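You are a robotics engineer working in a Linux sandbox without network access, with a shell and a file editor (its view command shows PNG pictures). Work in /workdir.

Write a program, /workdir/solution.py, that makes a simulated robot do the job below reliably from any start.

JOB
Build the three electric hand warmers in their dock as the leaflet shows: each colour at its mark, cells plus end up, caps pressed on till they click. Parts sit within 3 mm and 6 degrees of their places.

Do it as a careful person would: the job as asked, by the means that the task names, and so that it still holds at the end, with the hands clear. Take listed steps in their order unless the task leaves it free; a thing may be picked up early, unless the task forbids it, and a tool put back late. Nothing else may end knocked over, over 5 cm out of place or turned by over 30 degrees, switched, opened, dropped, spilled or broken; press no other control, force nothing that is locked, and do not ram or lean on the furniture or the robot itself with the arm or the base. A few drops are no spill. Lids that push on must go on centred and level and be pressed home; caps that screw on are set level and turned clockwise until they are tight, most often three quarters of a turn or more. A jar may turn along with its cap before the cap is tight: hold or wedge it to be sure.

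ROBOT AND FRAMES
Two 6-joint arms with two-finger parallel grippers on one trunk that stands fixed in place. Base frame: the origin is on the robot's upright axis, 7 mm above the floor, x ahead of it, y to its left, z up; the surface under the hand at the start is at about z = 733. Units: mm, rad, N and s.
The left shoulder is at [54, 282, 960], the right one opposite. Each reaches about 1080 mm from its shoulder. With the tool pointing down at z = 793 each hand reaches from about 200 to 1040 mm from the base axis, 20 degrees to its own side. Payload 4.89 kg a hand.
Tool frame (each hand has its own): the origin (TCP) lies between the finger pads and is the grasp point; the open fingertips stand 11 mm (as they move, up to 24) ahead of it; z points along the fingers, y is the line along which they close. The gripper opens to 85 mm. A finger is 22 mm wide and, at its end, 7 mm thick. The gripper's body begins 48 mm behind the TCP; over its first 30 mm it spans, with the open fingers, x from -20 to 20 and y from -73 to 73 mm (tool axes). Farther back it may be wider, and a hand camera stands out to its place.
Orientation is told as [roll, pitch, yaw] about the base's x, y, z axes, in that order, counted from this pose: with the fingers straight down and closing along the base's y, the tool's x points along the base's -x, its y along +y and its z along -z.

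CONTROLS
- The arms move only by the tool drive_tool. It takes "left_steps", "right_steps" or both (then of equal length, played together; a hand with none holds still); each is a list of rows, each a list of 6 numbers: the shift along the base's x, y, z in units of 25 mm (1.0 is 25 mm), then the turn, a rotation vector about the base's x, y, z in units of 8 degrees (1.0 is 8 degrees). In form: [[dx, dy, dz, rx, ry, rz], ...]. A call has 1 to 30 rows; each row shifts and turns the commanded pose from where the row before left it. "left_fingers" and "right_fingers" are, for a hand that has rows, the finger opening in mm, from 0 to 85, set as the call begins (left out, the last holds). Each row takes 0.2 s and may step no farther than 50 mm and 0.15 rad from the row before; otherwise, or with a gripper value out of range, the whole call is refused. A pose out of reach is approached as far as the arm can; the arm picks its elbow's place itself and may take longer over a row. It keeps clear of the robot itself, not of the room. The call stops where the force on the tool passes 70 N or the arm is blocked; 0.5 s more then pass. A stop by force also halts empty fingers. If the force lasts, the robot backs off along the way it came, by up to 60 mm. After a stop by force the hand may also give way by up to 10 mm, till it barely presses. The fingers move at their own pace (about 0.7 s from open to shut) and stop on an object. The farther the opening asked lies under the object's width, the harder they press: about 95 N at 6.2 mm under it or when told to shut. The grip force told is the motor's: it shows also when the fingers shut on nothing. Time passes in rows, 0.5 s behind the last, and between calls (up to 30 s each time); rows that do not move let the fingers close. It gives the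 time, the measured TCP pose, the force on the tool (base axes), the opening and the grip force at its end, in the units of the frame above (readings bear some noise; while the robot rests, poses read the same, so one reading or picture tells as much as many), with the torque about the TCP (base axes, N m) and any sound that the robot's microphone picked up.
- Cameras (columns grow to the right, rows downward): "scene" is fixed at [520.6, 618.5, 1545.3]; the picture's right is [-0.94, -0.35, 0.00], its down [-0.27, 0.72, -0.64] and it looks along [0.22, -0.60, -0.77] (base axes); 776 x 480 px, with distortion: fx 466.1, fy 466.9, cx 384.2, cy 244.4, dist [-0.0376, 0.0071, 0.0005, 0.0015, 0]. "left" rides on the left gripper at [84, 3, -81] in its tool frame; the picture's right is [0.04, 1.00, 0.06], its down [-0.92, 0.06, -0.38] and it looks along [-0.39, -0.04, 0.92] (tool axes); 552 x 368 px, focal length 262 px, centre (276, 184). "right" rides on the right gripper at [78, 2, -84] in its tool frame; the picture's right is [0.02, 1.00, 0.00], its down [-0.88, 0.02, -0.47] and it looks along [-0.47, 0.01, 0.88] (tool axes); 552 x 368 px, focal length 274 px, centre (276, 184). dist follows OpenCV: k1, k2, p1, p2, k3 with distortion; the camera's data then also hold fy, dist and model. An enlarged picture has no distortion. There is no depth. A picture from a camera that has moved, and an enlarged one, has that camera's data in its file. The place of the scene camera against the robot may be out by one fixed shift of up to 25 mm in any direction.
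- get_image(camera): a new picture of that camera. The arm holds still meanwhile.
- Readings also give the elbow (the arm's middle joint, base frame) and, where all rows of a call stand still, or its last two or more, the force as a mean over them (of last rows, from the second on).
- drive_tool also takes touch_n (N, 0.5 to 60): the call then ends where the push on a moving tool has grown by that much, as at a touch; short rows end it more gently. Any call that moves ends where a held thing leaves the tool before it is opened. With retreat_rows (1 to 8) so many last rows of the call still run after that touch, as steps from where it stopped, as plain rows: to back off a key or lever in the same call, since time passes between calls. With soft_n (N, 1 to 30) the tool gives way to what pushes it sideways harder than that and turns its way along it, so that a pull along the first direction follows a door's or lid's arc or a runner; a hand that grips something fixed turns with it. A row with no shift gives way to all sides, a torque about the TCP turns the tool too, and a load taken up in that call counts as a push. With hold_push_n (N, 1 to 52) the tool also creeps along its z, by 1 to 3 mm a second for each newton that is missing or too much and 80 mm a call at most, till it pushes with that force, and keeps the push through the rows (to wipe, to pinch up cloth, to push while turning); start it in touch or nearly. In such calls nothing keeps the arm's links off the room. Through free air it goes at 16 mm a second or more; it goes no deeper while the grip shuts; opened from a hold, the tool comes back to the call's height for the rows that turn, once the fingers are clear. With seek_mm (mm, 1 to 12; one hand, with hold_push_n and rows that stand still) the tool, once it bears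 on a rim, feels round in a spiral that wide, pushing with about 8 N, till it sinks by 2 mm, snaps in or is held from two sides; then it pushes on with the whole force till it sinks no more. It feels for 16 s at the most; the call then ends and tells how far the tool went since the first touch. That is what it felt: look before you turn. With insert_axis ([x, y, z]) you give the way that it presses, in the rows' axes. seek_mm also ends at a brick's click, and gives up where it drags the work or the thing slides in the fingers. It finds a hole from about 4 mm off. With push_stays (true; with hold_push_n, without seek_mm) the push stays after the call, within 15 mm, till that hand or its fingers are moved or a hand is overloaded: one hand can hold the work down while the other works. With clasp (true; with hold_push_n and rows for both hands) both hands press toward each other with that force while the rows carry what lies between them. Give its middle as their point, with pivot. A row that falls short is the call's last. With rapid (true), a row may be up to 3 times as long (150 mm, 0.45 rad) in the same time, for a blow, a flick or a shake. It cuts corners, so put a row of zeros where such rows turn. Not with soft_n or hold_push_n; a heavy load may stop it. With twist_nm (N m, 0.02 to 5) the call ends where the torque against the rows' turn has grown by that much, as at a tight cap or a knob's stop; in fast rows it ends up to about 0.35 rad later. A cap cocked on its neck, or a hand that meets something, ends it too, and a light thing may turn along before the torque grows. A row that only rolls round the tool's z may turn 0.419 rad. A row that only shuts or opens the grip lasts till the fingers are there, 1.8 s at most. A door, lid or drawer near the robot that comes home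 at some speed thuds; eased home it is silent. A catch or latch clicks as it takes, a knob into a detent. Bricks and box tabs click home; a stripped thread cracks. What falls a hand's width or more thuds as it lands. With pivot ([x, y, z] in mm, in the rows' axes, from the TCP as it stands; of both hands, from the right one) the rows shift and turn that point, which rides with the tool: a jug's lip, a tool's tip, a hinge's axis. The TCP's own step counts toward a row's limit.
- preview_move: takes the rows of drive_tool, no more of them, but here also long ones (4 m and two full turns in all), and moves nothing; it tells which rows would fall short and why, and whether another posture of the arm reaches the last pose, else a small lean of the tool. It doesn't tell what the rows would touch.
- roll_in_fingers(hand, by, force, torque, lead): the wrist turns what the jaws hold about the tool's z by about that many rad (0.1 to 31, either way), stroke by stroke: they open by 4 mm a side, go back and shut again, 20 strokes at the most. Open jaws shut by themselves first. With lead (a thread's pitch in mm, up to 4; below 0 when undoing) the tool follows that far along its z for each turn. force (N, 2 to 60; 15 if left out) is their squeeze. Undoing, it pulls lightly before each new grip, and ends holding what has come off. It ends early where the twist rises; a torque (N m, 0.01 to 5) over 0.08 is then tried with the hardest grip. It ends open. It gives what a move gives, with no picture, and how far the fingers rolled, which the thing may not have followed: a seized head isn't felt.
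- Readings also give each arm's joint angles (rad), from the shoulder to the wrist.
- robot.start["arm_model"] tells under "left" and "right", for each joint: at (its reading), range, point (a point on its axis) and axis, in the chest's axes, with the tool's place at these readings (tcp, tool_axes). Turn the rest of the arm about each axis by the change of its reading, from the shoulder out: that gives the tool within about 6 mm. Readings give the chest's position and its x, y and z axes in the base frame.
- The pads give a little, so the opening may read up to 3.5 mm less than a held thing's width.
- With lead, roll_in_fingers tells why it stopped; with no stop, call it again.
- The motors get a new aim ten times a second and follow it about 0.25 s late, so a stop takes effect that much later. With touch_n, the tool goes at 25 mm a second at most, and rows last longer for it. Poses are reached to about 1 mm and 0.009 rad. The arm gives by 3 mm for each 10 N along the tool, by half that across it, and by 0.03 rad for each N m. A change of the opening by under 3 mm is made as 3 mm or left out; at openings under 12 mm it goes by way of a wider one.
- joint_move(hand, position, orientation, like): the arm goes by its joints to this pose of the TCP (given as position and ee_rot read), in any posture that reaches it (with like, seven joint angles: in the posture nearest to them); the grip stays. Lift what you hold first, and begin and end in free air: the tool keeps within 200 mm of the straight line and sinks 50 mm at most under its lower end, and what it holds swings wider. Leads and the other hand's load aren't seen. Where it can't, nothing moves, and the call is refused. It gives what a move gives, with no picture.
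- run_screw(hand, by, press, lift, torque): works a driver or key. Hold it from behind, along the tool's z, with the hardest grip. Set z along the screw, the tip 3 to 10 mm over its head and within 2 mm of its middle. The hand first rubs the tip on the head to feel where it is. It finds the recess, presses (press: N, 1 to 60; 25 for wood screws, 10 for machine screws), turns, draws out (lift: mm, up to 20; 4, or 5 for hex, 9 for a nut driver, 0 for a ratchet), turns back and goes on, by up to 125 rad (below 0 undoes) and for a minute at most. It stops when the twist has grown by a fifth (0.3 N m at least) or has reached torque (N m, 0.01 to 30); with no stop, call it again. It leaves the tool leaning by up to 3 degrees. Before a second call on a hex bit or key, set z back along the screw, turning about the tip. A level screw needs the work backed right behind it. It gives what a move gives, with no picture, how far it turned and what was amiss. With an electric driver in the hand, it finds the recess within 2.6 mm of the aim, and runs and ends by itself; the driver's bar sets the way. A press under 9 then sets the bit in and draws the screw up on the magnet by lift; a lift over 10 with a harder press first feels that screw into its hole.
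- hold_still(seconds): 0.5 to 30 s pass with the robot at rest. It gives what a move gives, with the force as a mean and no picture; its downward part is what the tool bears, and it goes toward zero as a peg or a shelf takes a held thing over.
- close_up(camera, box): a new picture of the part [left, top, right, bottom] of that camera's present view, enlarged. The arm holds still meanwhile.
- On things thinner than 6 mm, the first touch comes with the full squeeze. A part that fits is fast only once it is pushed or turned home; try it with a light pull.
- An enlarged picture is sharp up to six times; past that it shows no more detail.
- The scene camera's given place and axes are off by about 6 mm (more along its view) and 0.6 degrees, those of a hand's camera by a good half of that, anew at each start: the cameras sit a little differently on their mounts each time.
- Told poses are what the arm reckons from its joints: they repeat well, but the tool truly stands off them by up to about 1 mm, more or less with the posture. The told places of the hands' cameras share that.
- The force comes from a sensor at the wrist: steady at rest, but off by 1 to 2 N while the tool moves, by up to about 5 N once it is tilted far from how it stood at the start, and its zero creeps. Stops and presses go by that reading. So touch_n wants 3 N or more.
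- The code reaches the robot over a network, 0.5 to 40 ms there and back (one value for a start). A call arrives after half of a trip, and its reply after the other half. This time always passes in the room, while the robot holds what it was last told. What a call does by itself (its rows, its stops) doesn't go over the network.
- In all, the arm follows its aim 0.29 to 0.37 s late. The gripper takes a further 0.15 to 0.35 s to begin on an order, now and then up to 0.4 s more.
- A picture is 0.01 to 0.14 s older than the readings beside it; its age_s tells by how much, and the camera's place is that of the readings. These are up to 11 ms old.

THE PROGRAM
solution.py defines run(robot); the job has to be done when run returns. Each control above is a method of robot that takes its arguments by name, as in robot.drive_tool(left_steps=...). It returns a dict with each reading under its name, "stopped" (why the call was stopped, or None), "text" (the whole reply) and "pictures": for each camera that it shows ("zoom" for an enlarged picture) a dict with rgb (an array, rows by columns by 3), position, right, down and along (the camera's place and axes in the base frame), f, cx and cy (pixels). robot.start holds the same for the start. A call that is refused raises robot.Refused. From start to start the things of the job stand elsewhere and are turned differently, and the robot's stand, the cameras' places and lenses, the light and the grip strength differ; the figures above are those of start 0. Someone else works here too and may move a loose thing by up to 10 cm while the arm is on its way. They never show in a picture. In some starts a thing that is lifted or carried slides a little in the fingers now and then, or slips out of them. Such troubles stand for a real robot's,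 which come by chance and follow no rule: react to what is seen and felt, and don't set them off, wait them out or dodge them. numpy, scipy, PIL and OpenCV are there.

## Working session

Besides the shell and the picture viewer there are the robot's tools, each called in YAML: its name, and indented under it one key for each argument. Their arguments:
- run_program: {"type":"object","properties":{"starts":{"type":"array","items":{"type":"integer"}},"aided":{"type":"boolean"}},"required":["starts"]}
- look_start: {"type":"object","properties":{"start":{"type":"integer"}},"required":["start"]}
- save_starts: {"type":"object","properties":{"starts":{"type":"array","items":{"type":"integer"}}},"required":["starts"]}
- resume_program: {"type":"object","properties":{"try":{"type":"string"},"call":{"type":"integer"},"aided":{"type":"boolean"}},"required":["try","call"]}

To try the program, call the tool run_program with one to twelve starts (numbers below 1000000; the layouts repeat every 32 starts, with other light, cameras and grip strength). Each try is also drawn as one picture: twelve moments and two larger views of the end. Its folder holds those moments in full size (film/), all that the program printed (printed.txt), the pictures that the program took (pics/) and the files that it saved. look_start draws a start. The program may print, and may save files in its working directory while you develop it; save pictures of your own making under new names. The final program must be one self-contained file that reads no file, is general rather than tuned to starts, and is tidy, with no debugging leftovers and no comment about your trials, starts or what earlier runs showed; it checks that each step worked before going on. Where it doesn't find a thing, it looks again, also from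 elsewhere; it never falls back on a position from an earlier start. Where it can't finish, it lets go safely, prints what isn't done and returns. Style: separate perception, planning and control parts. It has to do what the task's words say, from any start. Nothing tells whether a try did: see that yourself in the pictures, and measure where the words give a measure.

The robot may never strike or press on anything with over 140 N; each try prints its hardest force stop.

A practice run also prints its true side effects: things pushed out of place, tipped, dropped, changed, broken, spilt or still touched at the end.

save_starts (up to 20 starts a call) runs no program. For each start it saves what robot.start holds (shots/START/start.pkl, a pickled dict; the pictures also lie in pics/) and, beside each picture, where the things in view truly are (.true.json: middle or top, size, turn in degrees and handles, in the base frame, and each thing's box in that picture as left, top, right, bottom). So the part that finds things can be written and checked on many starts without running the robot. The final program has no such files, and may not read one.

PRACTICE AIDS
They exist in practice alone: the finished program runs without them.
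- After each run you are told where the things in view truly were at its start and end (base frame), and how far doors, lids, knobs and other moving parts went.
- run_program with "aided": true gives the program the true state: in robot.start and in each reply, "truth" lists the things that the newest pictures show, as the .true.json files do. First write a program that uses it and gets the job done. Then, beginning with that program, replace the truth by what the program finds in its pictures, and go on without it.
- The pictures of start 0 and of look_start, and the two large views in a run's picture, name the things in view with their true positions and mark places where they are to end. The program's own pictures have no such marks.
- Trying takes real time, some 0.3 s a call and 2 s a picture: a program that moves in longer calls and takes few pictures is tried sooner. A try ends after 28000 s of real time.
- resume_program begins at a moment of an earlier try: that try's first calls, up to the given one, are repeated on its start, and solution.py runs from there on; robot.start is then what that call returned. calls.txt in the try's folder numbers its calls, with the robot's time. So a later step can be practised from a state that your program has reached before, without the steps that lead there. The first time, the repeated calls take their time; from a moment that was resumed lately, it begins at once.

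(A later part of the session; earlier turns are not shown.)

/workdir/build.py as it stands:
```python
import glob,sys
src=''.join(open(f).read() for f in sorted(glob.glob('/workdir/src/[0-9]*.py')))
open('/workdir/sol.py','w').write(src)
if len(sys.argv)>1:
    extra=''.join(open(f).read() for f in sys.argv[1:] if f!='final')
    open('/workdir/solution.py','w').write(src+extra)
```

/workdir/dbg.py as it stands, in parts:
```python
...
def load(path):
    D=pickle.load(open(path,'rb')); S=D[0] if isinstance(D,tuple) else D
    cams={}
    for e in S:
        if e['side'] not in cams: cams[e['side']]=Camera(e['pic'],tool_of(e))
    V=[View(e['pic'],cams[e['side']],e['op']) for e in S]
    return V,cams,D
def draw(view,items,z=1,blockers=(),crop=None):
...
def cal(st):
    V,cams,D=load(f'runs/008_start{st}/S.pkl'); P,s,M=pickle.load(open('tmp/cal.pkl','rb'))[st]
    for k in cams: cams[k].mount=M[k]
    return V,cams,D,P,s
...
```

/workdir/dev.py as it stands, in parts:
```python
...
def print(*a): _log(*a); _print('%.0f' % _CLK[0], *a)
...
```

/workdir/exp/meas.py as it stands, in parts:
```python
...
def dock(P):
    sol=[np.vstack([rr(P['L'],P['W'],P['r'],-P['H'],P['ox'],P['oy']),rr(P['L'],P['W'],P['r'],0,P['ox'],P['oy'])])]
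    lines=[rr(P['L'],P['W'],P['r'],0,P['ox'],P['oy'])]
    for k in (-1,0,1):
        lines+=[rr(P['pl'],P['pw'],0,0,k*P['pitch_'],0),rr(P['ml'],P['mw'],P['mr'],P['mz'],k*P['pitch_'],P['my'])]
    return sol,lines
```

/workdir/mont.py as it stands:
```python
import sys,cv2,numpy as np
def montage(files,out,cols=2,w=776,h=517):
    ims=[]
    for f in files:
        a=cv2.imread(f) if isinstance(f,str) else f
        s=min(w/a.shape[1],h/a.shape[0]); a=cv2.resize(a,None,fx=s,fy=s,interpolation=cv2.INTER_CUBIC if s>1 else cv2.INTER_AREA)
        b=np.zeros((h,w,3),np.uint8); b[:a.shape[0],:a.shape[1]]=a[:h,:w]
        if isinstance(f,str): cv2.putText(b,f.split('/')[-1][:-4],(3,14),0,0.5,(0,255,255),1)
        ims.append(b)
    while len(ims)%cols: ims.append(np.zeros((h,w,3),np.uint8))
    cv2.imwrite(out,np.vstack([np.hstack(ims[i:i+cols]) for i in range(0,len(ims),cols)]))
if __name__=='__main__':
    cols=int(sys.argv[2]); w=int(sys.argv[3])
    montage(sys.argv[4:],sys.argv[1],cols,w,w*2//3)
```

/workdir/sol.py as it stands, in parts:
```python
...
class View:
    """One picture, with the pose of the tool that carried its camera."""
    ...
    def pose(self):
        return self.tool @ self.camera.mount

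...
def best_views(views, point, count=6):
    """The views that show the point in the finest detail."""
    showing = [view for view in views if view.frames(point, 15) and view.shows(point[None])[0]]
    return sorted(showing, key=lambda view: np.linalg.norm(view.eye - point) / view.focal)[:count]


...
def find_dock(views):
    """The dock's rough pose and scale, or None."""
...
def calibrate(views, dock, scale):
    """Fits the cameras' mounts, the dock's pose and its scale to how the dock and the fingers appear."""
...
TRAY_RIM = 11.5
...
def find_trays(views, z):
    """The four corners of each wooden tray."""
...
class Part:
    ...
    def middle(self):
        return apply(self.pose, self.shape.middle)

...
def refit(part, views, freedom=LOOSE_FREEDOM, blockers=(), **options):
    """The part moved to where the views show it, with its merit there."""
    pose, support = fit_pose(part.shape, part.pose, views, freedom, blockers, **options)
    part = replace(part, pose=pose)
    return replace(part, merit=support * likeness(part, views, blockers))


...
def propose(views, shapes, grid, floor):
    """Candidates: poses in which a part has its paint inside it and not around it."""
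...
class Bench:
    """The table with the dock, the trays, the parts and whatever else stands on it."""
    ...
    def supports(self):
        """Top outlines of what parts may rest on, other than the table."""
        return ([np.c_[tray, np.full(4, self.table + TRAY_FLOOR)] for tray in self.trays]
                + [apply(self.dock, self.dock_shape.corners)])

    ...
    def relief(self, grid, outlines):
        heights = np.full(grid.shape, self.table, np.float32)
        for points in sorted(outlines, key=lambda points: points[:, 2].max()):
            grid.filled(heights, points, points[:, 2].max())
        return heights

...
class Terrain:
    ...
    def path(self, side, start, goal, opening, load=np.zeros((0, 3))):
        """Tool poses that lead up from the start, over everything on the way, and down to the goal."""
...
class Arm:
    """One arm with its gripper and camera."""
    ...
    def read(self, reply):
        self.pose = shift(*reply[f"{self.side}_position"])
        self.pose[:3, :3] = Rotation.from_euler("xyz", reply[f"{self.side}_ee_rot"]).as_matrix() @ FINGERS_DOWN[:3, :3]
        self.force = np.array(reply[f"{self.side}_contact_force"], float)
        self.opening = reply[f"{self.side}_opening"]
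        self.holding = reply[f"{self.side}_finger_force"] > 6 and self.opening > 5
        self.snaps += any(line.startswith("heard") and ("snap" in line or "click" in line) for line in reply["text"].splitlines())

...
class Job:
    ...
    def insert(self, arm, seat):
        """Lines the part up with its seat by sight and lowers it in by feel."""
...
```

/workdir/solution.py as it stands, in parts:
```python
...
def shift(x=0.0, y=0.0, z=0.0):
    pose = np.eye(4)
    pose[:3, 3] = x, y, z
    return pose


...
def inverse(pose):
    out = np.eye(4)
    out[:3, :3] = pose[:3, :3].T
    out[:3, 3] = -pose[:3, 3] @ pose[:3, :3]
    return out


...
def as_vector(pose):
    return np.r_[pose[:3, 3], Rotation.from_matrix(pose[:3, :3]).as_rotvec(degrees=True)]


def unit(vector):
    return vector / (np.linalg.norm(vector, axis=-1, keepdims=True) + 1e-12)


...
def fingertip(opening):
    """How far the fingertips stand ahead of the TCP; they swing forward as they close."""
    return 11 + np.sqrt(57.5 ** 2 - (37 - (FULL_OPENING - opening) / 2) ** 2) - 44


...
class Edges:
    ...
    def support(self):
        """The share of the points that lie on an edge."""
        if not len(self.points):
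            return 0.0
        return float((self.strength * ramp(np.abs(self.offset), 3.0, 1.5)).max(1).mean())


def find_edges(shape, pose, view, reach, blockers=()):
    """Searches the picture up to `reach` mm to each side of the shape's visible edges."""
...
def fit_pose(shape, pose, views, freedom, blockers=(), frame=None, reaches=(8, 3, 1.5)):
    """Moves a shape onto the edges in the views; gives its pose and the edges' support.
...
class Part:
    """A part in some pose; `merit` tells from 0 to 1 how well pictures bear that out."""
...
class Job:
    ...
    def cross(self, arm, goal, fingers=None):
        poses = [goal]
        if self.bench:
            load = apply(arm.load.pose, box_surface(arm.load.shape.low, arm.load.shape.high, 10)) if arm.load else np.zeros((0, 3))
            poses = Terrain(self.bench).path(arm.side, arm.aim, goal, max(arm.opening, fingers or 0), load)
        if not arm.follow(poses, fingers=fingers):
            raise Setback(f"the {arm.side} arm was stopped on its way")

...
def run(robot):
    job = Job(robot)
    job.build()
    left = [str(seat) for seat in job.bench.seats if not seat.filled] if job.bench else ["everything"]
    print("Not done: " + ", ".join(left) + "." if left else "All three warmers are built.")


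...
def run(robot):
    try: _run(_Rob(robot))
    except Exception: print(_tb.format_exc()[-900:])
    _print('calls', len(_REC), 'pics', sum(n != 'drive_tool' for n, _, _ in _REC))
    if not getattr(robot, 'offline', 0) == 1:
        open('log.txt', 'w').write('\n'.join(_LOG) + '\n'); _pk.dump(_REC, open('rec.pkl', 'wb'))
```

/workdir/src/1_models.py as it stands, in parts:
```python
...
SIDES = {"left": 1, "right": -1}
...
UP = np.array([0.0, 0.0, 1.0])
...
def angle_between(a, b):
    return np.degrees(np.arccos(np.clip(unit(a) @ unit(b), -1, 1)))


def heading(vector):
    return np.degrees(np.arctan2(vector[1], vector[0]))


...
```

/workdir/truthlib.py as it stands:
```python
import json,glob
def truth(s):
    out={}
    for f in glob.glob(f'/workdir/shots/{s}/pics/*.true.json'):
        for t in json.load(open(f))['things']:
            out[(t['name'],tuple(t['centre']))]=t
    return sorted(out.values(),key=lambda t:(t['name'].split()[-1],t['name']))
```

```bash
cd /workdir && cat > lg <<'E'
#!/bin/bash
# lg run from to
grep -v '^   [a-z]' /workdir/runs/$1/log.txt | awk -v a=${2:-0} -v b=${3:-99999} '$1>=a && $1<=b' | sed 's/stopped in row/row/; s/ ([a-z]* hand): the force on the tool changed by.*/ touch/; s/   */ /g' | cut -c1-${4:-200}
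E
chmod +x lg; ./lg 010_start0 308 323; echo; ./lg 010_start1 235 420; echo; ./lg 010_start2 270 405 300; echo; ./lg 010_start3 195 345
```

```text
 314.4 fit #238 cell m0.73 d [-0.3 -0.4 0.3] [-0.7 1. -0. ]
 314.4 fit #238 cell m0.85 d [ 2.3 0.5 -1.2] [-2.3 4.7 -0. ]
 314.4 dock True [ 0.8 0.5 -0.2] 0.19
 317.6 #240 r [885.3 69.3 862.3] F [ 0.2 -1. -1.6] op 17.2 36.8 ["row 7 touch
 319.2 fit #242 cell m0.83 d [ 0.5 0.1 -0.2] [-0.2 0.3 -0. ]
 319.2 dock True [ 0.2 -0.5 -0. ] 0.01
 322.4 #244 r [885.6 69.2 860.8] F [ 0.7 0.1 -2. ] op 17.2 36.1 ["row 8 touch

 240.4 fit #193 cell m0.95 d [ 0.5 0. -0.7] [-0.1 -0.6 -0. ]
 240.4 dock True [0.1 0.2 0.1] -0.46
 248.0 fit #198 cell m0.88 d [-0.4 0.1 2.2] [-0.1 -0.4 -0.2]
 251.7 #201 r [883.3 -86.7 866.5] F [-0.3 -0.1 2.4] op 0.0 58.9 ["row 4 touch
 253.0 #202 r [883.3 -86.7 866.2] F [-0.8 -0.5 7.6] op 0.0 59.0 []
 254.3 #203 r [883.6 -86.7 866. ] F [-0.9 -0.7 12.3] op 0.0 58.0 []
 255.5 #204 r [884. -86.9 865.8] F [-2.1 -0.7 17.6] op 0.0 58.9 []
 256.8 #205 r [884.3 -86.8 865.7] F [-2.9 -1.1 22.6] op 0.0 59.1 []
 257.9 #206 r [884.1 -86.9 865.7] F [-2.9 -1. 26.1] op 0.0 58.6 []
 259.5 fit #208 cell m0.86 d [-0.4 0.1 2.7] [-0.3 0.3 -0.2]
 263.1 #211 r [883.2 -87. 866.6] F [ 0.4 -0.2 2.7] op 0.0 59.1 ["row 4 touch
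 264.4 #212 r [883.3 -87. 866.3] F [ 0.4 -0.3 6.5] op 0.0 58.7 []
 265.7 #213 r [883.9 -86.9 866. ] F [-0.2 -0.6 13. ] op 0.0 58.6 []
 266.9 #214 r [883.7 -86.7 865.8] F [-0.6 -0.9 17.7] op 0.0 58.5 []
 268.2 #215 r [884.1 -86.9 865.7] F [-1.6 -1. 22.5] op 0.0 58.7 []
 269.3 #216 r [883.6 -86.9 865.7] F [-0.7 -0.7 23.9] op 0.0 58.6 []
 270.9 fit #218 cell m0.86 d [-0.3 0.3 2.9] [-0.3 0.2 -0.1]
 274.6 #221 r [882.7 -87.8 866.5] F [0.3 0. 2.4] op 0.0 58.8 ["row 4 touch
 275.9 #222 r [882.9 -87.7 866.2] F [ 0.2 -0.1 8. ] op 0.0 58.5 []
 277.1 #223 r [883.2 -87.3 865.9] F [-0.8 -0.4 13. ] op 0.0 58.8 []
 278.4 #224 r [883.5 -87.3 865.8] F [-1.6 -0.5 18.1] op 0.0 59.1 []
 279.6 #225 r [883.6 -87.5 865.6] F [-2.2 -1. 23.2] op 0.0 58.6 []
 280.7 #226 r [883.4 -87.1 865.6] F [-1.8 -1.5 24.7] op 0.0 58.6 []
 282.4 Setback: the cell of the purple warmer does not go home.
 342.1 dock True [ 0.1 0.2 -0.3] 0.14
 342.1 cands 28 trays 2 sockets 6 cpu 5.6
 377.3 stock #317 11 of 12 zooms 27 cpu 2.1 
 377.3 MOVE #317 ('cellU m0.74 [ 903. -385.1 785. ] y64 t0', 'right', 'cost 1.2 w 18.7 tilt 8', 'cell of the purple warmer') cpu 0.9
 384.0 fit #319 cell m0.82 d [-0.1 0.4 0.5] [ 0.1 0.2 -1.1]
 391.5 fit #324 cell m0.94 d [-0.3 0.1 -0.3] [ 0.2 0.8 -0. ]
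 391.5 dock True [-0.5 -0.2 0.3] 0.09
 392.8 #325 r [878.2 -90.9 907.7] F [ 0.6 -4.2 9.6] op 18.8 20.8 []
 394.0 #326 r [879.1 -91.8 905.4] F [ 1. -1.1 1.5] op 19.2 21.4 ["row 3 touch
 395.1 fit #328 cell m0.73 d [0.9 0.2 1.1] [-0.6 0. -0. ]
 395.1 fit #328 cell m0.87 d [-2.7 -1.7 3.3] [-1.9 2.6 -0.1]
 395.1 dock True [0.5 0.2 0.2] -0.22
 396.4 #329 r [879.3 -91.3 906.3] F [ 0.6 -6.2 11.2] op 18.8 20.7 []
 397.6 #330 r [880.7 -92.5 904.2] F [ 0.1 -0.5 2.4] op 18.8 21.0 ["row 3 touch
 398.6 fit #332 cell m0.82 d [-1.8 -0.6 0.8] [-1. 2.9 -0. ]
 398.6 dock True [ 0.1 0.5 -0.3] 0.07
 400.0 #333 r [880.1 -91.7 904.8] F [ 0.6 -5.4 11.8] op 18.8 19.9 []
 401.1 #334 r [881.8 -93.1 902.3] F [ 0. -1.5 2.4] op 18.8 21.2 ["row 3 touch
 402.2 fit #336 cell m0.84 d [-1.1 -0.3 0.9] [-1. 3.3 -0. ]
 402.2 dock True [ 0.2 -0. -0.2] -0.04
 403.5 #337 r [877.3 -88.9 905.5] F [ 1. -6.4 12.8] op 18.8 20.5 []
 404.6 #338 r [879. -89.2 904.5] F [ 1. -1.3 2.3] op 19.2 22.0 ["row 3 touch
 405.7 fit #340 cell m0.85 d [-1.7 -0.7 1.1] [-1.1 3. -0. ]
 405.7 dock True [-0.3 -0.1 -0. ] 0.10
 407.0 #341 r [880.1 -90.2 903.4] F [ 0.9 -6. 12.7] op 18.8 20.1 []
 408.2 #342 r [881. -91. 902.2] F [ 0.6 -0.8 2.5] op 19.2 21.9 ["row 3 touch
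 409.2 fit #344 cell m0.89 d [-1.5 -0.5 0.6] [-1.1 3.9 -0.1]
 409.2 dock True [0.3 0.2 0. ] -0.06
 410.5 #345 r [876.9 -91.5 902.2] F [ 0.9 -7. 14.3] op 18.8 21.0 []
 411.8 #346 r [878.1 -92.9 900. ] F [ 0.4 -1.3 2.6] op 19.2 21.5 ["row 3 touch
 412.8 Setback: the cell does not go into its place.
 419.4 #349 r [666.9 88.4 812.7] F [0.7 0.8 2.3] op 18.8 19.9 ["row 11 touch

 271.7 fit #221 cell m0.92 d [ 0.1 0.3 -0.4] [0.3 0.6 0. ]
 271.7 dock True [-0.1 -0.2 0.3] 0.01
 278.4 fit #226 cell m0.77 d [-0.3 -0.1 0.5] [ 1. 0.1 -0.1]
 278.4 MOVE #226 ('cellU m0.78 [ 958.1 -250.7 773.7] y97 t0', 'right', 'cost 2.7 w 18.8 tilt 16', 'cell of the teal warmer') cpu 0.6
 281.6 fit #228 cell m0.98 d [-0.2 -0.2 0.5] [-0. -0.2 -0.5]
 287.2 #232 r [ 934.4 -192.4 892.7] F [-1.1 -1.7 0.3] op 14.8 0.0 ['row 5 (right hand): the held thing left the tool; the commanded pose is now the measured one']
 287.2 Setback: the right arm was stopped on its way.
 343.5 dock True [-0.2 0.3 -0.4] 0.00
 343.5 cands 38 trays 2 sockets 6 cpu 5.8
 373.1 stock #319 8 of 9 zooms 27 cpu 2.0 
 373.1 MOVE #319 ('cellU m0.73 [ 959.7 -152.3 773.3] y112 t0', 'right', 'cost 2.7 w 18.8 tilt 16', 'cell of the teal warmer') cpu 0.5
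 378.1 fit #321 cell m0.85 d [-0.5 -0.2 0.6] [-0.1 0.2 -1. ]
 385.9 fit #326 cell m0.90 d [-0.1 -0. -0.1] [-0. -0. -0.]
 385.9 dock True [ 0.3 -0.6 0.5] 0.03
 392.5 fit #331 cell m0.87 d [-0.2 0. 0.1] [0.4 0.9 0.2]
 392.5 MOVE #331 ('cellU m0.95 [1062. -293.6 767.1] y117 t0', 'right', 'cost 4.5 w 18.8 tilt 32', 'cell of the pink warmer') cpu 0.3
 395.8 fit #333 cell m0.99 d [-0.1 -0.3 0.6] [-0.1 0. -0.7]
 403.6 fit #338 cell m0.79 d [-0.2 0.3 0.1] [ 0.1 0.4 -0. ]
 403.6 fit #338 cell m0.80 d [1.3 0.9 0. ] [-1.7 4.4 0. ]
 403.6 dock False [0. 0. 0.] 0.00
 403.6 Setback: the dock is no longer where it was.

 199.2 fit #180 shell m0.91 d [-0. 0.1 0.1] [-0. 0.1 -0. ]
 199.2 dock True [ 0.4 -0.2 -0.1] 0.04
 206.4 fit #185 shell m0.84 d [ 0.4 -0.3 -0.1] [ 0.2 0.1 -0.2]
 206.4 MOVE #185 ('purple shellU m0.92 [767.4 305.9 771.7] y72 t0', 'left', 'cost 4.1 w 31.0 tilt 24', 'shell of the purple warmer') cpu 0.1
 210.6 fit #187 shell m0.95 d [ 0.3 0.7 -0.6] [ 0.1 -0.1 0. ]
 215.5 Setback: the purple shell cannot be set down as it is held.
 222.5 #192 l [654.4 -29.5 786.3] F [-2.1 -1.7 1.8] op 30.8 22.9 ["row 10 touch
 282.9 dock True [ 0.1 -0.4 -0. ] -0.06
 282.9 cands 55 trays 2 sockets 6 cpu 7.4
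 327.3 stock #299 13 of 13 zooms 39 cpu 2.8 
 327.3 MOVE #299 ('purple shellU m0.92 [657.5 -32. 765.7] y149 t0', 'right', 'cost 3.5 w 53.0 tilt 24', 'shell of the purple warmer') cpu 0.1
 333.9 fit #301 shell m0.91 d [0.2 0.3 0.1] [-0. -0.2 -0.1]
 341.4 fit #306 shell m0.87 d [-0.1 -0.1 -0.3] [-0.2 0.3 0.1]
 341.4 dock False [0. 0. 0.] 0.00
 341.4 Setback: the dock is no longer where it was.
```

```bash
cd /workdir && cat > show.py <<'E'
import pickle,sys,cv2,numpy as np
from mont import montage
ims=[]; cols=int(sys.argv[1]); w=int(sys.argv[2])
for a in sys.argv[3:]:
    if 'start' in a: R=pickle.load(open(f'runs/{a}/rec.pkl','rb')); n=a.split('start')[1]; continue
    k=int(a); p=R[k][2]['pictures']; im=np.ascontiguousarray(list(p.values())[0]['rgb'][...,::-1]); cv2.putText(im,n+':'+str(k),(3,18),0,0.7,(0,255,255),2); ims.append(im)
montage(ims,'tmp/m.png',cols,w,w*2//3)
E
python3 show.py 3 480 010_start0 238 254 503 010_start1 198 010_start2 338 010_start3 306; python3 - <<'E'
import pickle
R=pickle.load(open('/workdir/runs/010_start2/rec.pkl','rb'))
for k in (229,230,231,232):
    print(k,{a:(b if not isinstance(b,list) else len(b)) for a,b in R[k][1].items()}); r=R[k][2]; print([ (a,r[a]) for a in ('clock','right_position','right_opening','right_finger_force','stopped')])
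import numpy as np
print(np.round(R[232][1]['right_steps'],1))
print(R[232][2]['text'][:400])
E
```

```text
229 {'right_steps': 3}
[('clock', 282.8), ('right_position', [952.3, -251.0, 837.5]), ('right_opening', 26.8), ('right_finger_force', 0.1), ('stopped', None)]
230 {'right_steps': 6, 'touch_n': 6}
[('clock', 284.6), ('right_position', [952.7, -250.7, 813.0]), ('right_opening', 26.8), ('right_finger_force', 0.1), ('stopped', None)]
231 {'right_steps': 1, 'right_fingers': 14.765739305637734}
[('clock', 285.8), ('right_position', [952.6, -250.8, 813.0]), ('right_opening', 18.8), ('right_finger_force', 21.1), ('stopped', None)]
232 {'right_steps': 16}
[('clock', 287.2), ('right_position', [934.4, -192.4, 892.7]), ('right_opening', 14.8), ('right_finger_force', 0.0), ('stopped', 'stopped in row 5 (right hand): the held thing left the tool; the commanded pose is now the measured one')]
[[ 0.   0.   1.2  0.   0.   0. ]
 [-0.3  1.   0.1 -0.   0.1  0.8]
 [-0.2  0.5  1.  -0.   0.1  0.4]
 [-0.2  0.5  1.  -0.   0.1  0.4]
 [-0.3  1.   0.  -0.   0.1  0.8]
 [-0.3  1.   0.  -0.   0.1  0.8]
 [-0.3  1.   0.   0.   0.   0.8]
 [-0.3  1.   0.   0.   0.   0.8]
 [-0.3  1.   0.   0.   0.   0.8]
 [-0.3  1.   0.   0.  -0.   0.8]
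 [-0.3  1.   0.9  0.1 -0.   0.8]
 [-0.3  1.   0.   0.1 -0.1  0.8]
 [-0.3  1.   0.   0.1 -0.1  0.8]
 [-0.3  1.   0.   0.1 -0.1  0.8]
 [ 0.   0.  -0.6 -0.   0.   0. ]
 [ 0.   0.   0.   0.   0.   0. ]]
clock: 287.2
left_position: [399.9, 469.6, 1079.6]
left_ee_rot: [0.0, 0.002, -0.004]
left_contact_force: [-0.7, 0.2, -1.1]
left_wrist_torque: [-0.03, -0.1, 0.0]
left_opening: 61.6
left_finger_force: 0.0
left_joint angles: [-0.546, -0.424, 0.0, 2.059, 1.635, 1.571, -0.55]
left_elbow: [-85.9, 322.8, 1347.1]
right_position: [934.4, -192.4, 892.7]
right_ee_rot: [-0.009, -0.244, 0.124]
right_contact_fo
```

View /workdir/tmp/m.png

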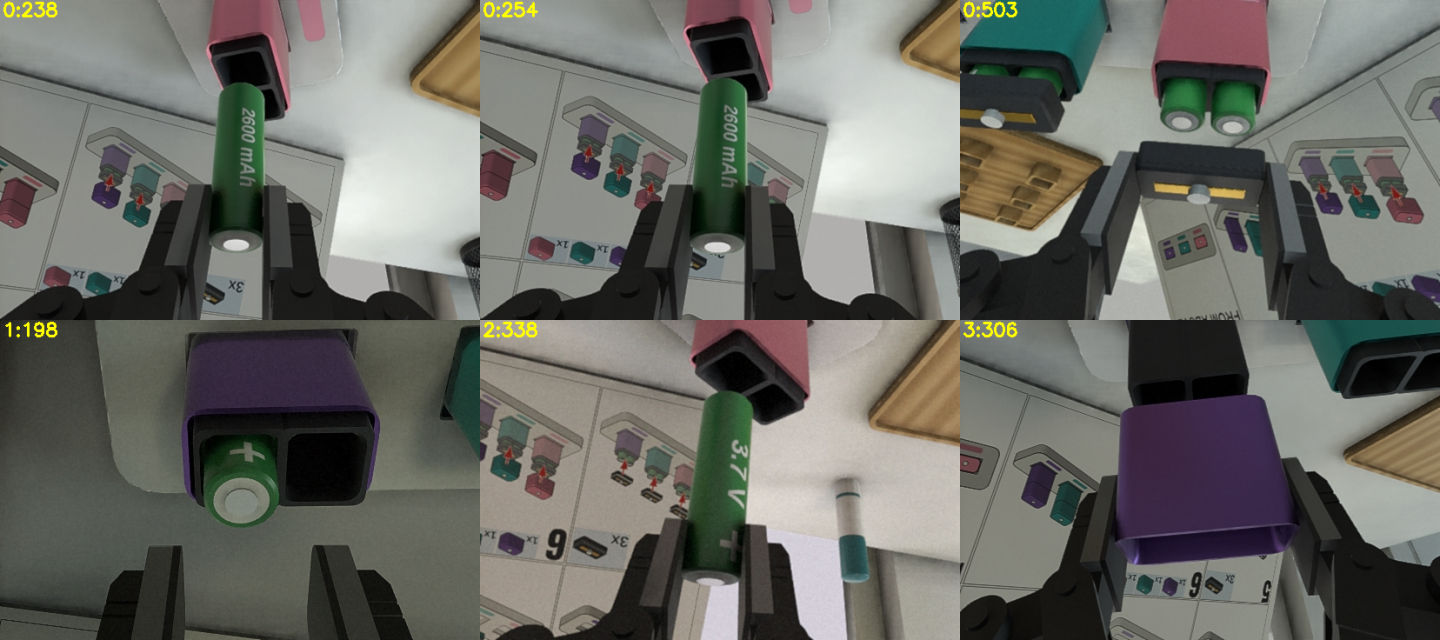

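```bash
cd /workdir && cat >> dbg.py <<'E'
import os
class Run:
    def __init__(s,name):
        s.R=R=pickle.load(open(f'/workdir/runs/{name}/rec.pkl','rb'))
        class F: start=R[0][2]
        s.arms={k:Arm(F,k) for k in SIDES}; s.V={}; s.tool={}; s.surveys=[]; cur=[]
        for k,(n,a,r) in enumerate(R):
            if n=='drive_tool':
                for arm in s.arms.values(): arm.read(r)
                s.tool[k]=s.arms['left' if 'left_steps' in a else 'right'].pose
            elif n in('get_image','close_up') and a['camera']!='scene':
                arm=s.arms[a['camera']]; s.V[k]=View(list(r['pictures'].values())[0],arm.camera,arm.opening)
                if n=='get_image' and arm.pose[2,3]<1100: cur.append(k)
                elif n=='close_up' and cur: s.surveys.append(cur); cur=[]
        if cur: s.surveys.append(cur)
        f=f'/workdir/runs/{name}/cal.pkl'; ov=s.views(s.surveys[0])
        if not os.path.exists(f):
            d,sc=calibrate(ov,*find_dock(ov)); pickle.dump((d,sc,{k:a.camera.mount for k,a in s.arms.items()}),open(f,'wb'))
        s.dock,s.scale,M=pickle.load(open(f,'rb'))
        for k in M: s.arms[k].camera.mount=M[k]
        s.bench=Bench(ov,s.dock,s.scale)
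    def views(s,ks): return [s.V[k] for k in ks if k in s.V]
    def fill(s,kinds):
        for seat in s.bench.seats: seat.filled=seat.kind in kinds
def rest(p):
    z=p.pose[2]; return 'U' if z[2]>.7 else 'D' if z[2]<-.7 else 'B' if abs(z[1])>.7 else 'N'
def ps(p): return '%s%s m%.2f %s y%d t%d'%(p,rest(p),p.merit,p.middle.round(1),heading(p.pose[:3,0 if abs(p.pose[2,2])>.7 else 2]),angle_between(p.pose[:3,2],UP))
E
cat > tmp/t11.py <<'E'
import sys; sys.path.insert(0,'/workdir')
from dbg import *
r=Run('010_start2'); b=r.bench; r.fill(['core','shell']); ov=r.views(r.surveys[1]); p=np.array([931,-171,750.])
b.trays=find_trays(ov,b.table+TRAY_RIM)
props=propose(ov,{'cell':b.shapes['cell']},b.grid,b.relief(b.grid,b.supports()))
near=[q for q in props if np.linalg.norm(q.middle-p)<30]
for q in near: print(ps(q),'->',ps(refit(q,best_views(ov,q.middle))))
montage([draw(v,[],4,crop=(p,60)) for v in best_views(ov,p)],'tmp/m.png',3,480,320)
E
python3 tmp/t11.py
```

```text
cellB m0.00 [ 930.  -168.   749.3] y102 t90 -> cellB m0.12 [ 932.8 -170.4  749. ] y109 t89
cellD m0.00 [ 922.  -156.   772.8] y0 t179 -> cellD m0.30 [ 924.4 -148.9  773. ] y0 t175
```

View /workdir/tmp/m.png

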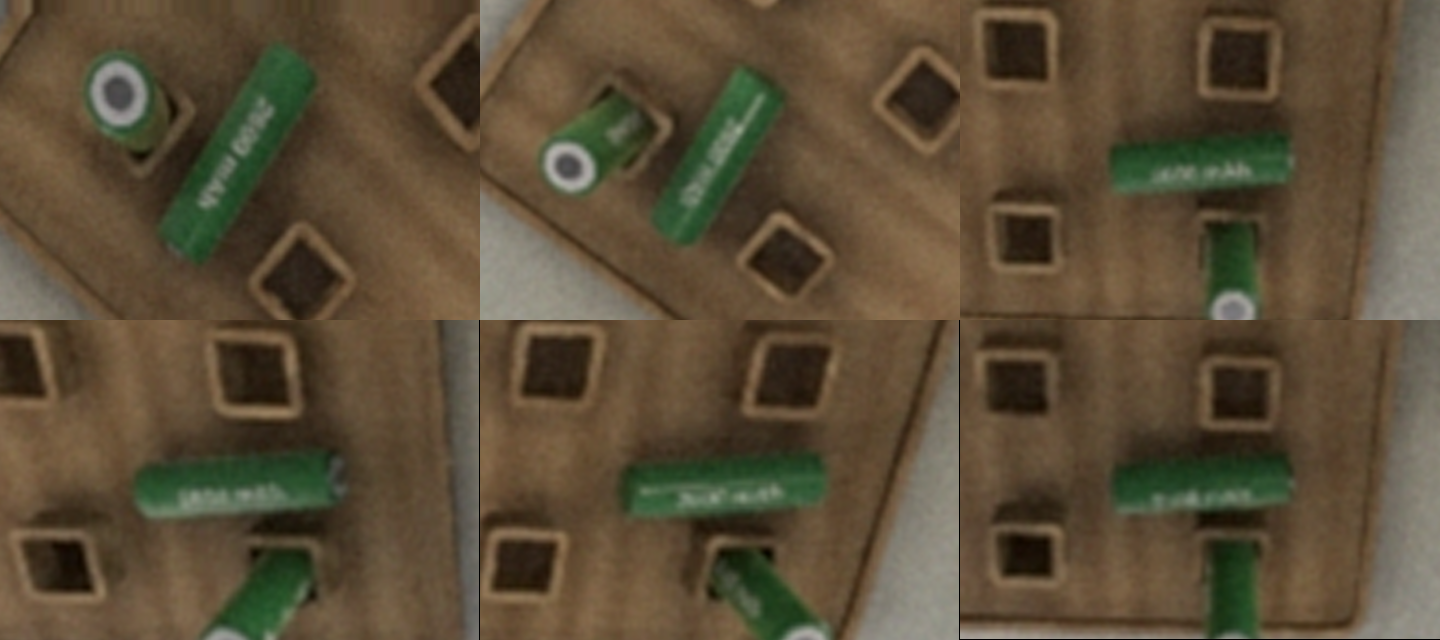

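```bash
cd /workdir && cat > replay.py <<'E'
"""replay.py run : runs that run's own solution on its recorded replies, and dumps what each single-view check saw"""
import sys,pickle,importlib.util,numpy as np
def load(name):
    spec=importlib.util.spec_from_file_location('old',f'/workdir/runs/{name}/solution.py'); m=importlib.util.module_from_spec(spec); sys.modules['old']=m; spec.loader.exec_module(m)
    R=pickle.load(open(f'/workdir/runs/{name}/rec.pkl','rb'))
    class End(BaseException): pass
    class Fake:
        offline=1; start=R[0][2]; k=0; stop=len(R)
        class Refused(Exception): pass
        def __getattr__(s,n):
            def call(**a):
                Fake.k+=1
                if Fake.k>=Fake.stop or R[Fake.k][0]!=n: raise End()
                return R[Fake.k][2]
            return call
    def go(stop=None):
        Fake.stop=stop or len(R)
        try: m.run(Fake())
        except End: print('replay ended at',Fake.k)
    return m,Fake,go
if __name__=='__main__':
    m,Fake,go=load(sys.argv[1]); out=[]
    f=m.Job.check_hold
    def g(job,arm,view):
        out.append(dict(k=Fake.k,kind=arm.load.kind,hold=arm.load.pose.copy(),id=id(arm.load),first=not hasattr(arm.load,'seen'),dock=job.bench.dock.copy(),filled=[s.filled for s in job.bench.seats])); arm.load.seen=1; return f(job,arm,view)
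    m.Job.check_hold=g; m._print=lambda *a:None; go(); pickle.dump(out,open(f'/workdir/runs/{sys.argv[1]}/holds.pkl','wb'))
E
for p in "0 1" "2 3"; do for s in $p; do OMP_NUM_THREADS=1 python3 replay.py 010_start$s & done; wait; done
cat > tmp/t12.py <<'E'
import sys; sys.path.insert(0,'/workdir')
from dbg import *
ims=[]
for st in range(4):
    r=Run(f'010_start{st}')
    for h in pickle.load(open(f'runs/010_start{st}/holds.pkl','rb')):
        if not h['first']: continue
        v=r.V[h['k']]; held=Part(h['kind'],r.bench.shapes[h['kind']],v.tool@h['hold']); pinch=v.tool@shift(z=fingertip(v.opening)-6)
        e0=find_edges(held.shape,held.pose,v,4).support()
        p,s=fit_pose(held.shape,held.pose,[v],[5,.3,6,.3,10,.3],frame=pinch,reaches=(16,8,4,2,1))
        ax=unit(np.cross(v.tool[:3,1],UP)); d=(p-held.pose)[:3,3]
        print(st,h['k'],h['kind'],'tilt %3d'%np.degrees(np.arcsin(v.tool[2,0])),'sup %.2f %.2f'%(e0,s),'tip x %.1f y %.1f z %.1f'%(d@ax,d@v.tool[:3,1],d[2]),'swing %.1f'%as_vector(inverse(v.tool)@p@inverse(h['hold']))[4])
        if (st,h['k']) in((0,238),(0,465),(2,338)): ims+=[draw(v,[(held.shape,q)],2,crop=(held.middle,36)) for q in (held.pose,p)]
montage(ims[::2]+ims[1::2],'tmp/m.png',3,520,347)
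E
python3 tmp/t12.py
```

```text
0 117 core tilt   0 sup 0.80 0.76 tip x -0.3 y 0.0 z 0.3 swing -0.0
0 129 core tilt   0 sup 0.77 0.80 tip x -0.2 y 0.2 z 0.5 swing 0.0
0 141 core tilt   8 sup 0.77 0.73 tip x 0.3 y 0.0 z -0.2 swing -0.2
0 153 shell tilt   0 sup 0.84 0.87 tip x 0.3 y 0.1 z -0.7 swing -0.1
0 165 shell tilt   0 sup 0.79 0.73 tip x 0.0 y 0.1 z -0.3 swing -0.1
0 177 shell tilt  -8 sup 0.61 0.86 tip x 0.0 y -0.1 z -0.5 swing -0.0
0 190 cell tilt   0 sup 0.84 0.95 tip x -0.0 y -0.1 z -1.3 swing 0.5
0 202 cell tilt  -7 sup 0.81 0.91 tip x 0.0 y -0.5 z -0.9 swing 0.6
0 214 cell tilt   0 sup 0.85 0.92 tip x 0.0 y -0.3 z -1.0 swing 0.4
0 226 cell tilt  -7 sup 0.81 0.92 tip x -0.0 y -0.7 z -0.3 swing 0.5
0 238 cell tilt -24 sup 0.67 0.85 tip x -0.4 y -0.6 z -1.1 swing 5.2
0 356 cell tilt  -8 sup 0.79 0.86 tip x 0.0 y -0.4 z -1.4 swing 1.3
0 369 cell tilt -23 sup 0.75 0.78 tip x -1.2 y 0.3 z 0.2 swing 2.1
0 465 cell tilt -16 sup 0.73 0.79 tip x -0.1 y -0.2 z -1.9 swing 6.1
0 478 bridge tilt  -8 sup 0.85 0.81 tip x 0.8 y 0.0 z -0.7 swing -0.6
0 490 bridge tilt   8 sup 0.89 0.90 tip x 0.1 y 0.1 z -0.6 swing -0.8
0 503 bridge tilt -24 sup 0.32 0.88 tip x -0.0 y 0.1 z -0.7 swing -0.3
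0 585 bridge tilt  -8 sup 0.90 0.95 tip x 0.1 y 0.1 z 0.0 swing -0.5
0 597 cap tilt   0 sup 0.69 0.82 tip x -0.9 y 0.2 z 0.1 swing 1.2
0 621 cap tilt   8 sup 0.74 0.88 tip x 0.1 y 0.0 z 0.5 swing 0.3
0 644 cap tilt  -7 sup 0.82 0.89 tip x -0.6 y 0.1 z -0.0 swing 1.9
1 120 core tilt   0 sup 0.79 0.80 tip x -0.2 y 0.3 z 0.3 swing -0.0
1 132 core tilt  -8 sup 0.79 0.80 tip x -0.2 y 0.1 z 0.3 swing -0.1
1 144 core tilt -23 sup 0.80 0.80 tip x -0.4 y 0.2 z 0.3 swing 0.2
1 156 shell tilt   0 sup 0.73 0.91 tip x -0.2 y 0.1 z -0.6 swing 0.1
1 168 shell tilt  -7 sup 0.83 0.85 tip x 0.1 y 0.2 z 0.2 swing -0.0
1 180 shell tilt -24 sup 0.70 0.80 tip x -0.3 y 0.2 z -0.4 swing 0.0
1 193 cell tilt  -8 sup 0.91 0.95 tip x 0.9 y -0.4 z -0.8 swing -0.5
1 324 cell tilt  -8 sup 0.86 0.94 tip x -0.7 y 0.5 z -0.3 swing 0.7
1 452 cell tilt   0 sup 0.89 0.95 tip x -0.3 y -0.2 z -0.3 swing 0.3
1 465 cell tilt  -7 sup 0.90 0.90 tip x -0.2 y -0.3 z 0.1 swing 0.2
1 593 cell tilt  -8 sup 0.89 0.93 tip x -0.1 y 0.5 z -0.1 swing 0.3
1 721 cell tilt  -8 sup 0.88 0.91 tip x -0.3 y 0.3 z -0.1 swing 0.3
2 120 core tilt   0 sup 0.72 0.76 tip x -0.3 y -0.0 z 0.6 swing -0.5
2 132 core tilt   0 sup 0.37 0.76 tip x -0.9 y -0.0 z -4.9 swing 0.2
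2 144 core tilt  -7 sup 0.74 0.78 tip x -0.2 y 0.0 z 0.0 swing 0.1
2 156 shell tilt   0 sup 0.65 0.90 tip x -0.2 y -0.0 z -0.6 swing 0.0
2 168 shell tilt   0 sup 0.92 0.88 tip x -0.3 y -0.1 z 0.2 swing -0.1
2 184 shell tilt  -7 sup 0.84 0.90 tip x -0.1 y 0.0 z -0.3 swing 0.1
2 197 cell tilt   0 sup 0.71 0.93 tip x -0.7 y 0.9 z -0.5 swing 1.0
2 209 cell tilt   0 sup 0.82 0.82 tip x -0.8 y 0.2 z 0.1 swing 0.9
2 221 cell tilt  -8 sup 0.79 0.91 tip x 0.1 y 0.6 z -0.7 swing 0.5
2 326 cell tilt -16 sup 0.91 0.91 tip x -1.2 y 0.1 z 1.8 swing -1.4
2 338 cell tilt -32 sup 0.69 0.81 tip x -0.3 y 0.4 z 0.2 swing 0.1
2 434 cell tilt  -7 sup 0.95 0.96 tip x -0.3 y -0.0 z -0.5 swing 0.7
3 132 core tilt   0 sup 0.71 0.77 tip x -0.2 y 0.2 z 1.0 swing -0.9
3 144 core tilt  -8 sup 0.64 0.78 tip x -0.8 y -0.5 z 0.8 swing 1.5
3 156 core tilt -23 sup 0.86 0.85 tip x -0.7 y -0.0 z 0.1 swing 0.2
3 168 shell tilt   0 sup 0.91 0.85 tip x -0.3 y -0.0 z -0.0 swing 0.3
3 180 shell tilt  -7 sup 0.95 0.90 tip x -0.1 y -0.0 z 0.1 swing 0.0
3 306 shell tilt -24 sup 0.71 0.87 tip x -0.3 y 0.1 z -0.3 swing 0.3
3 416 shell tilt -24 sup 0.48 0.86 tip x -0.3 y 0.0 z 0.8 swing 0.3
```

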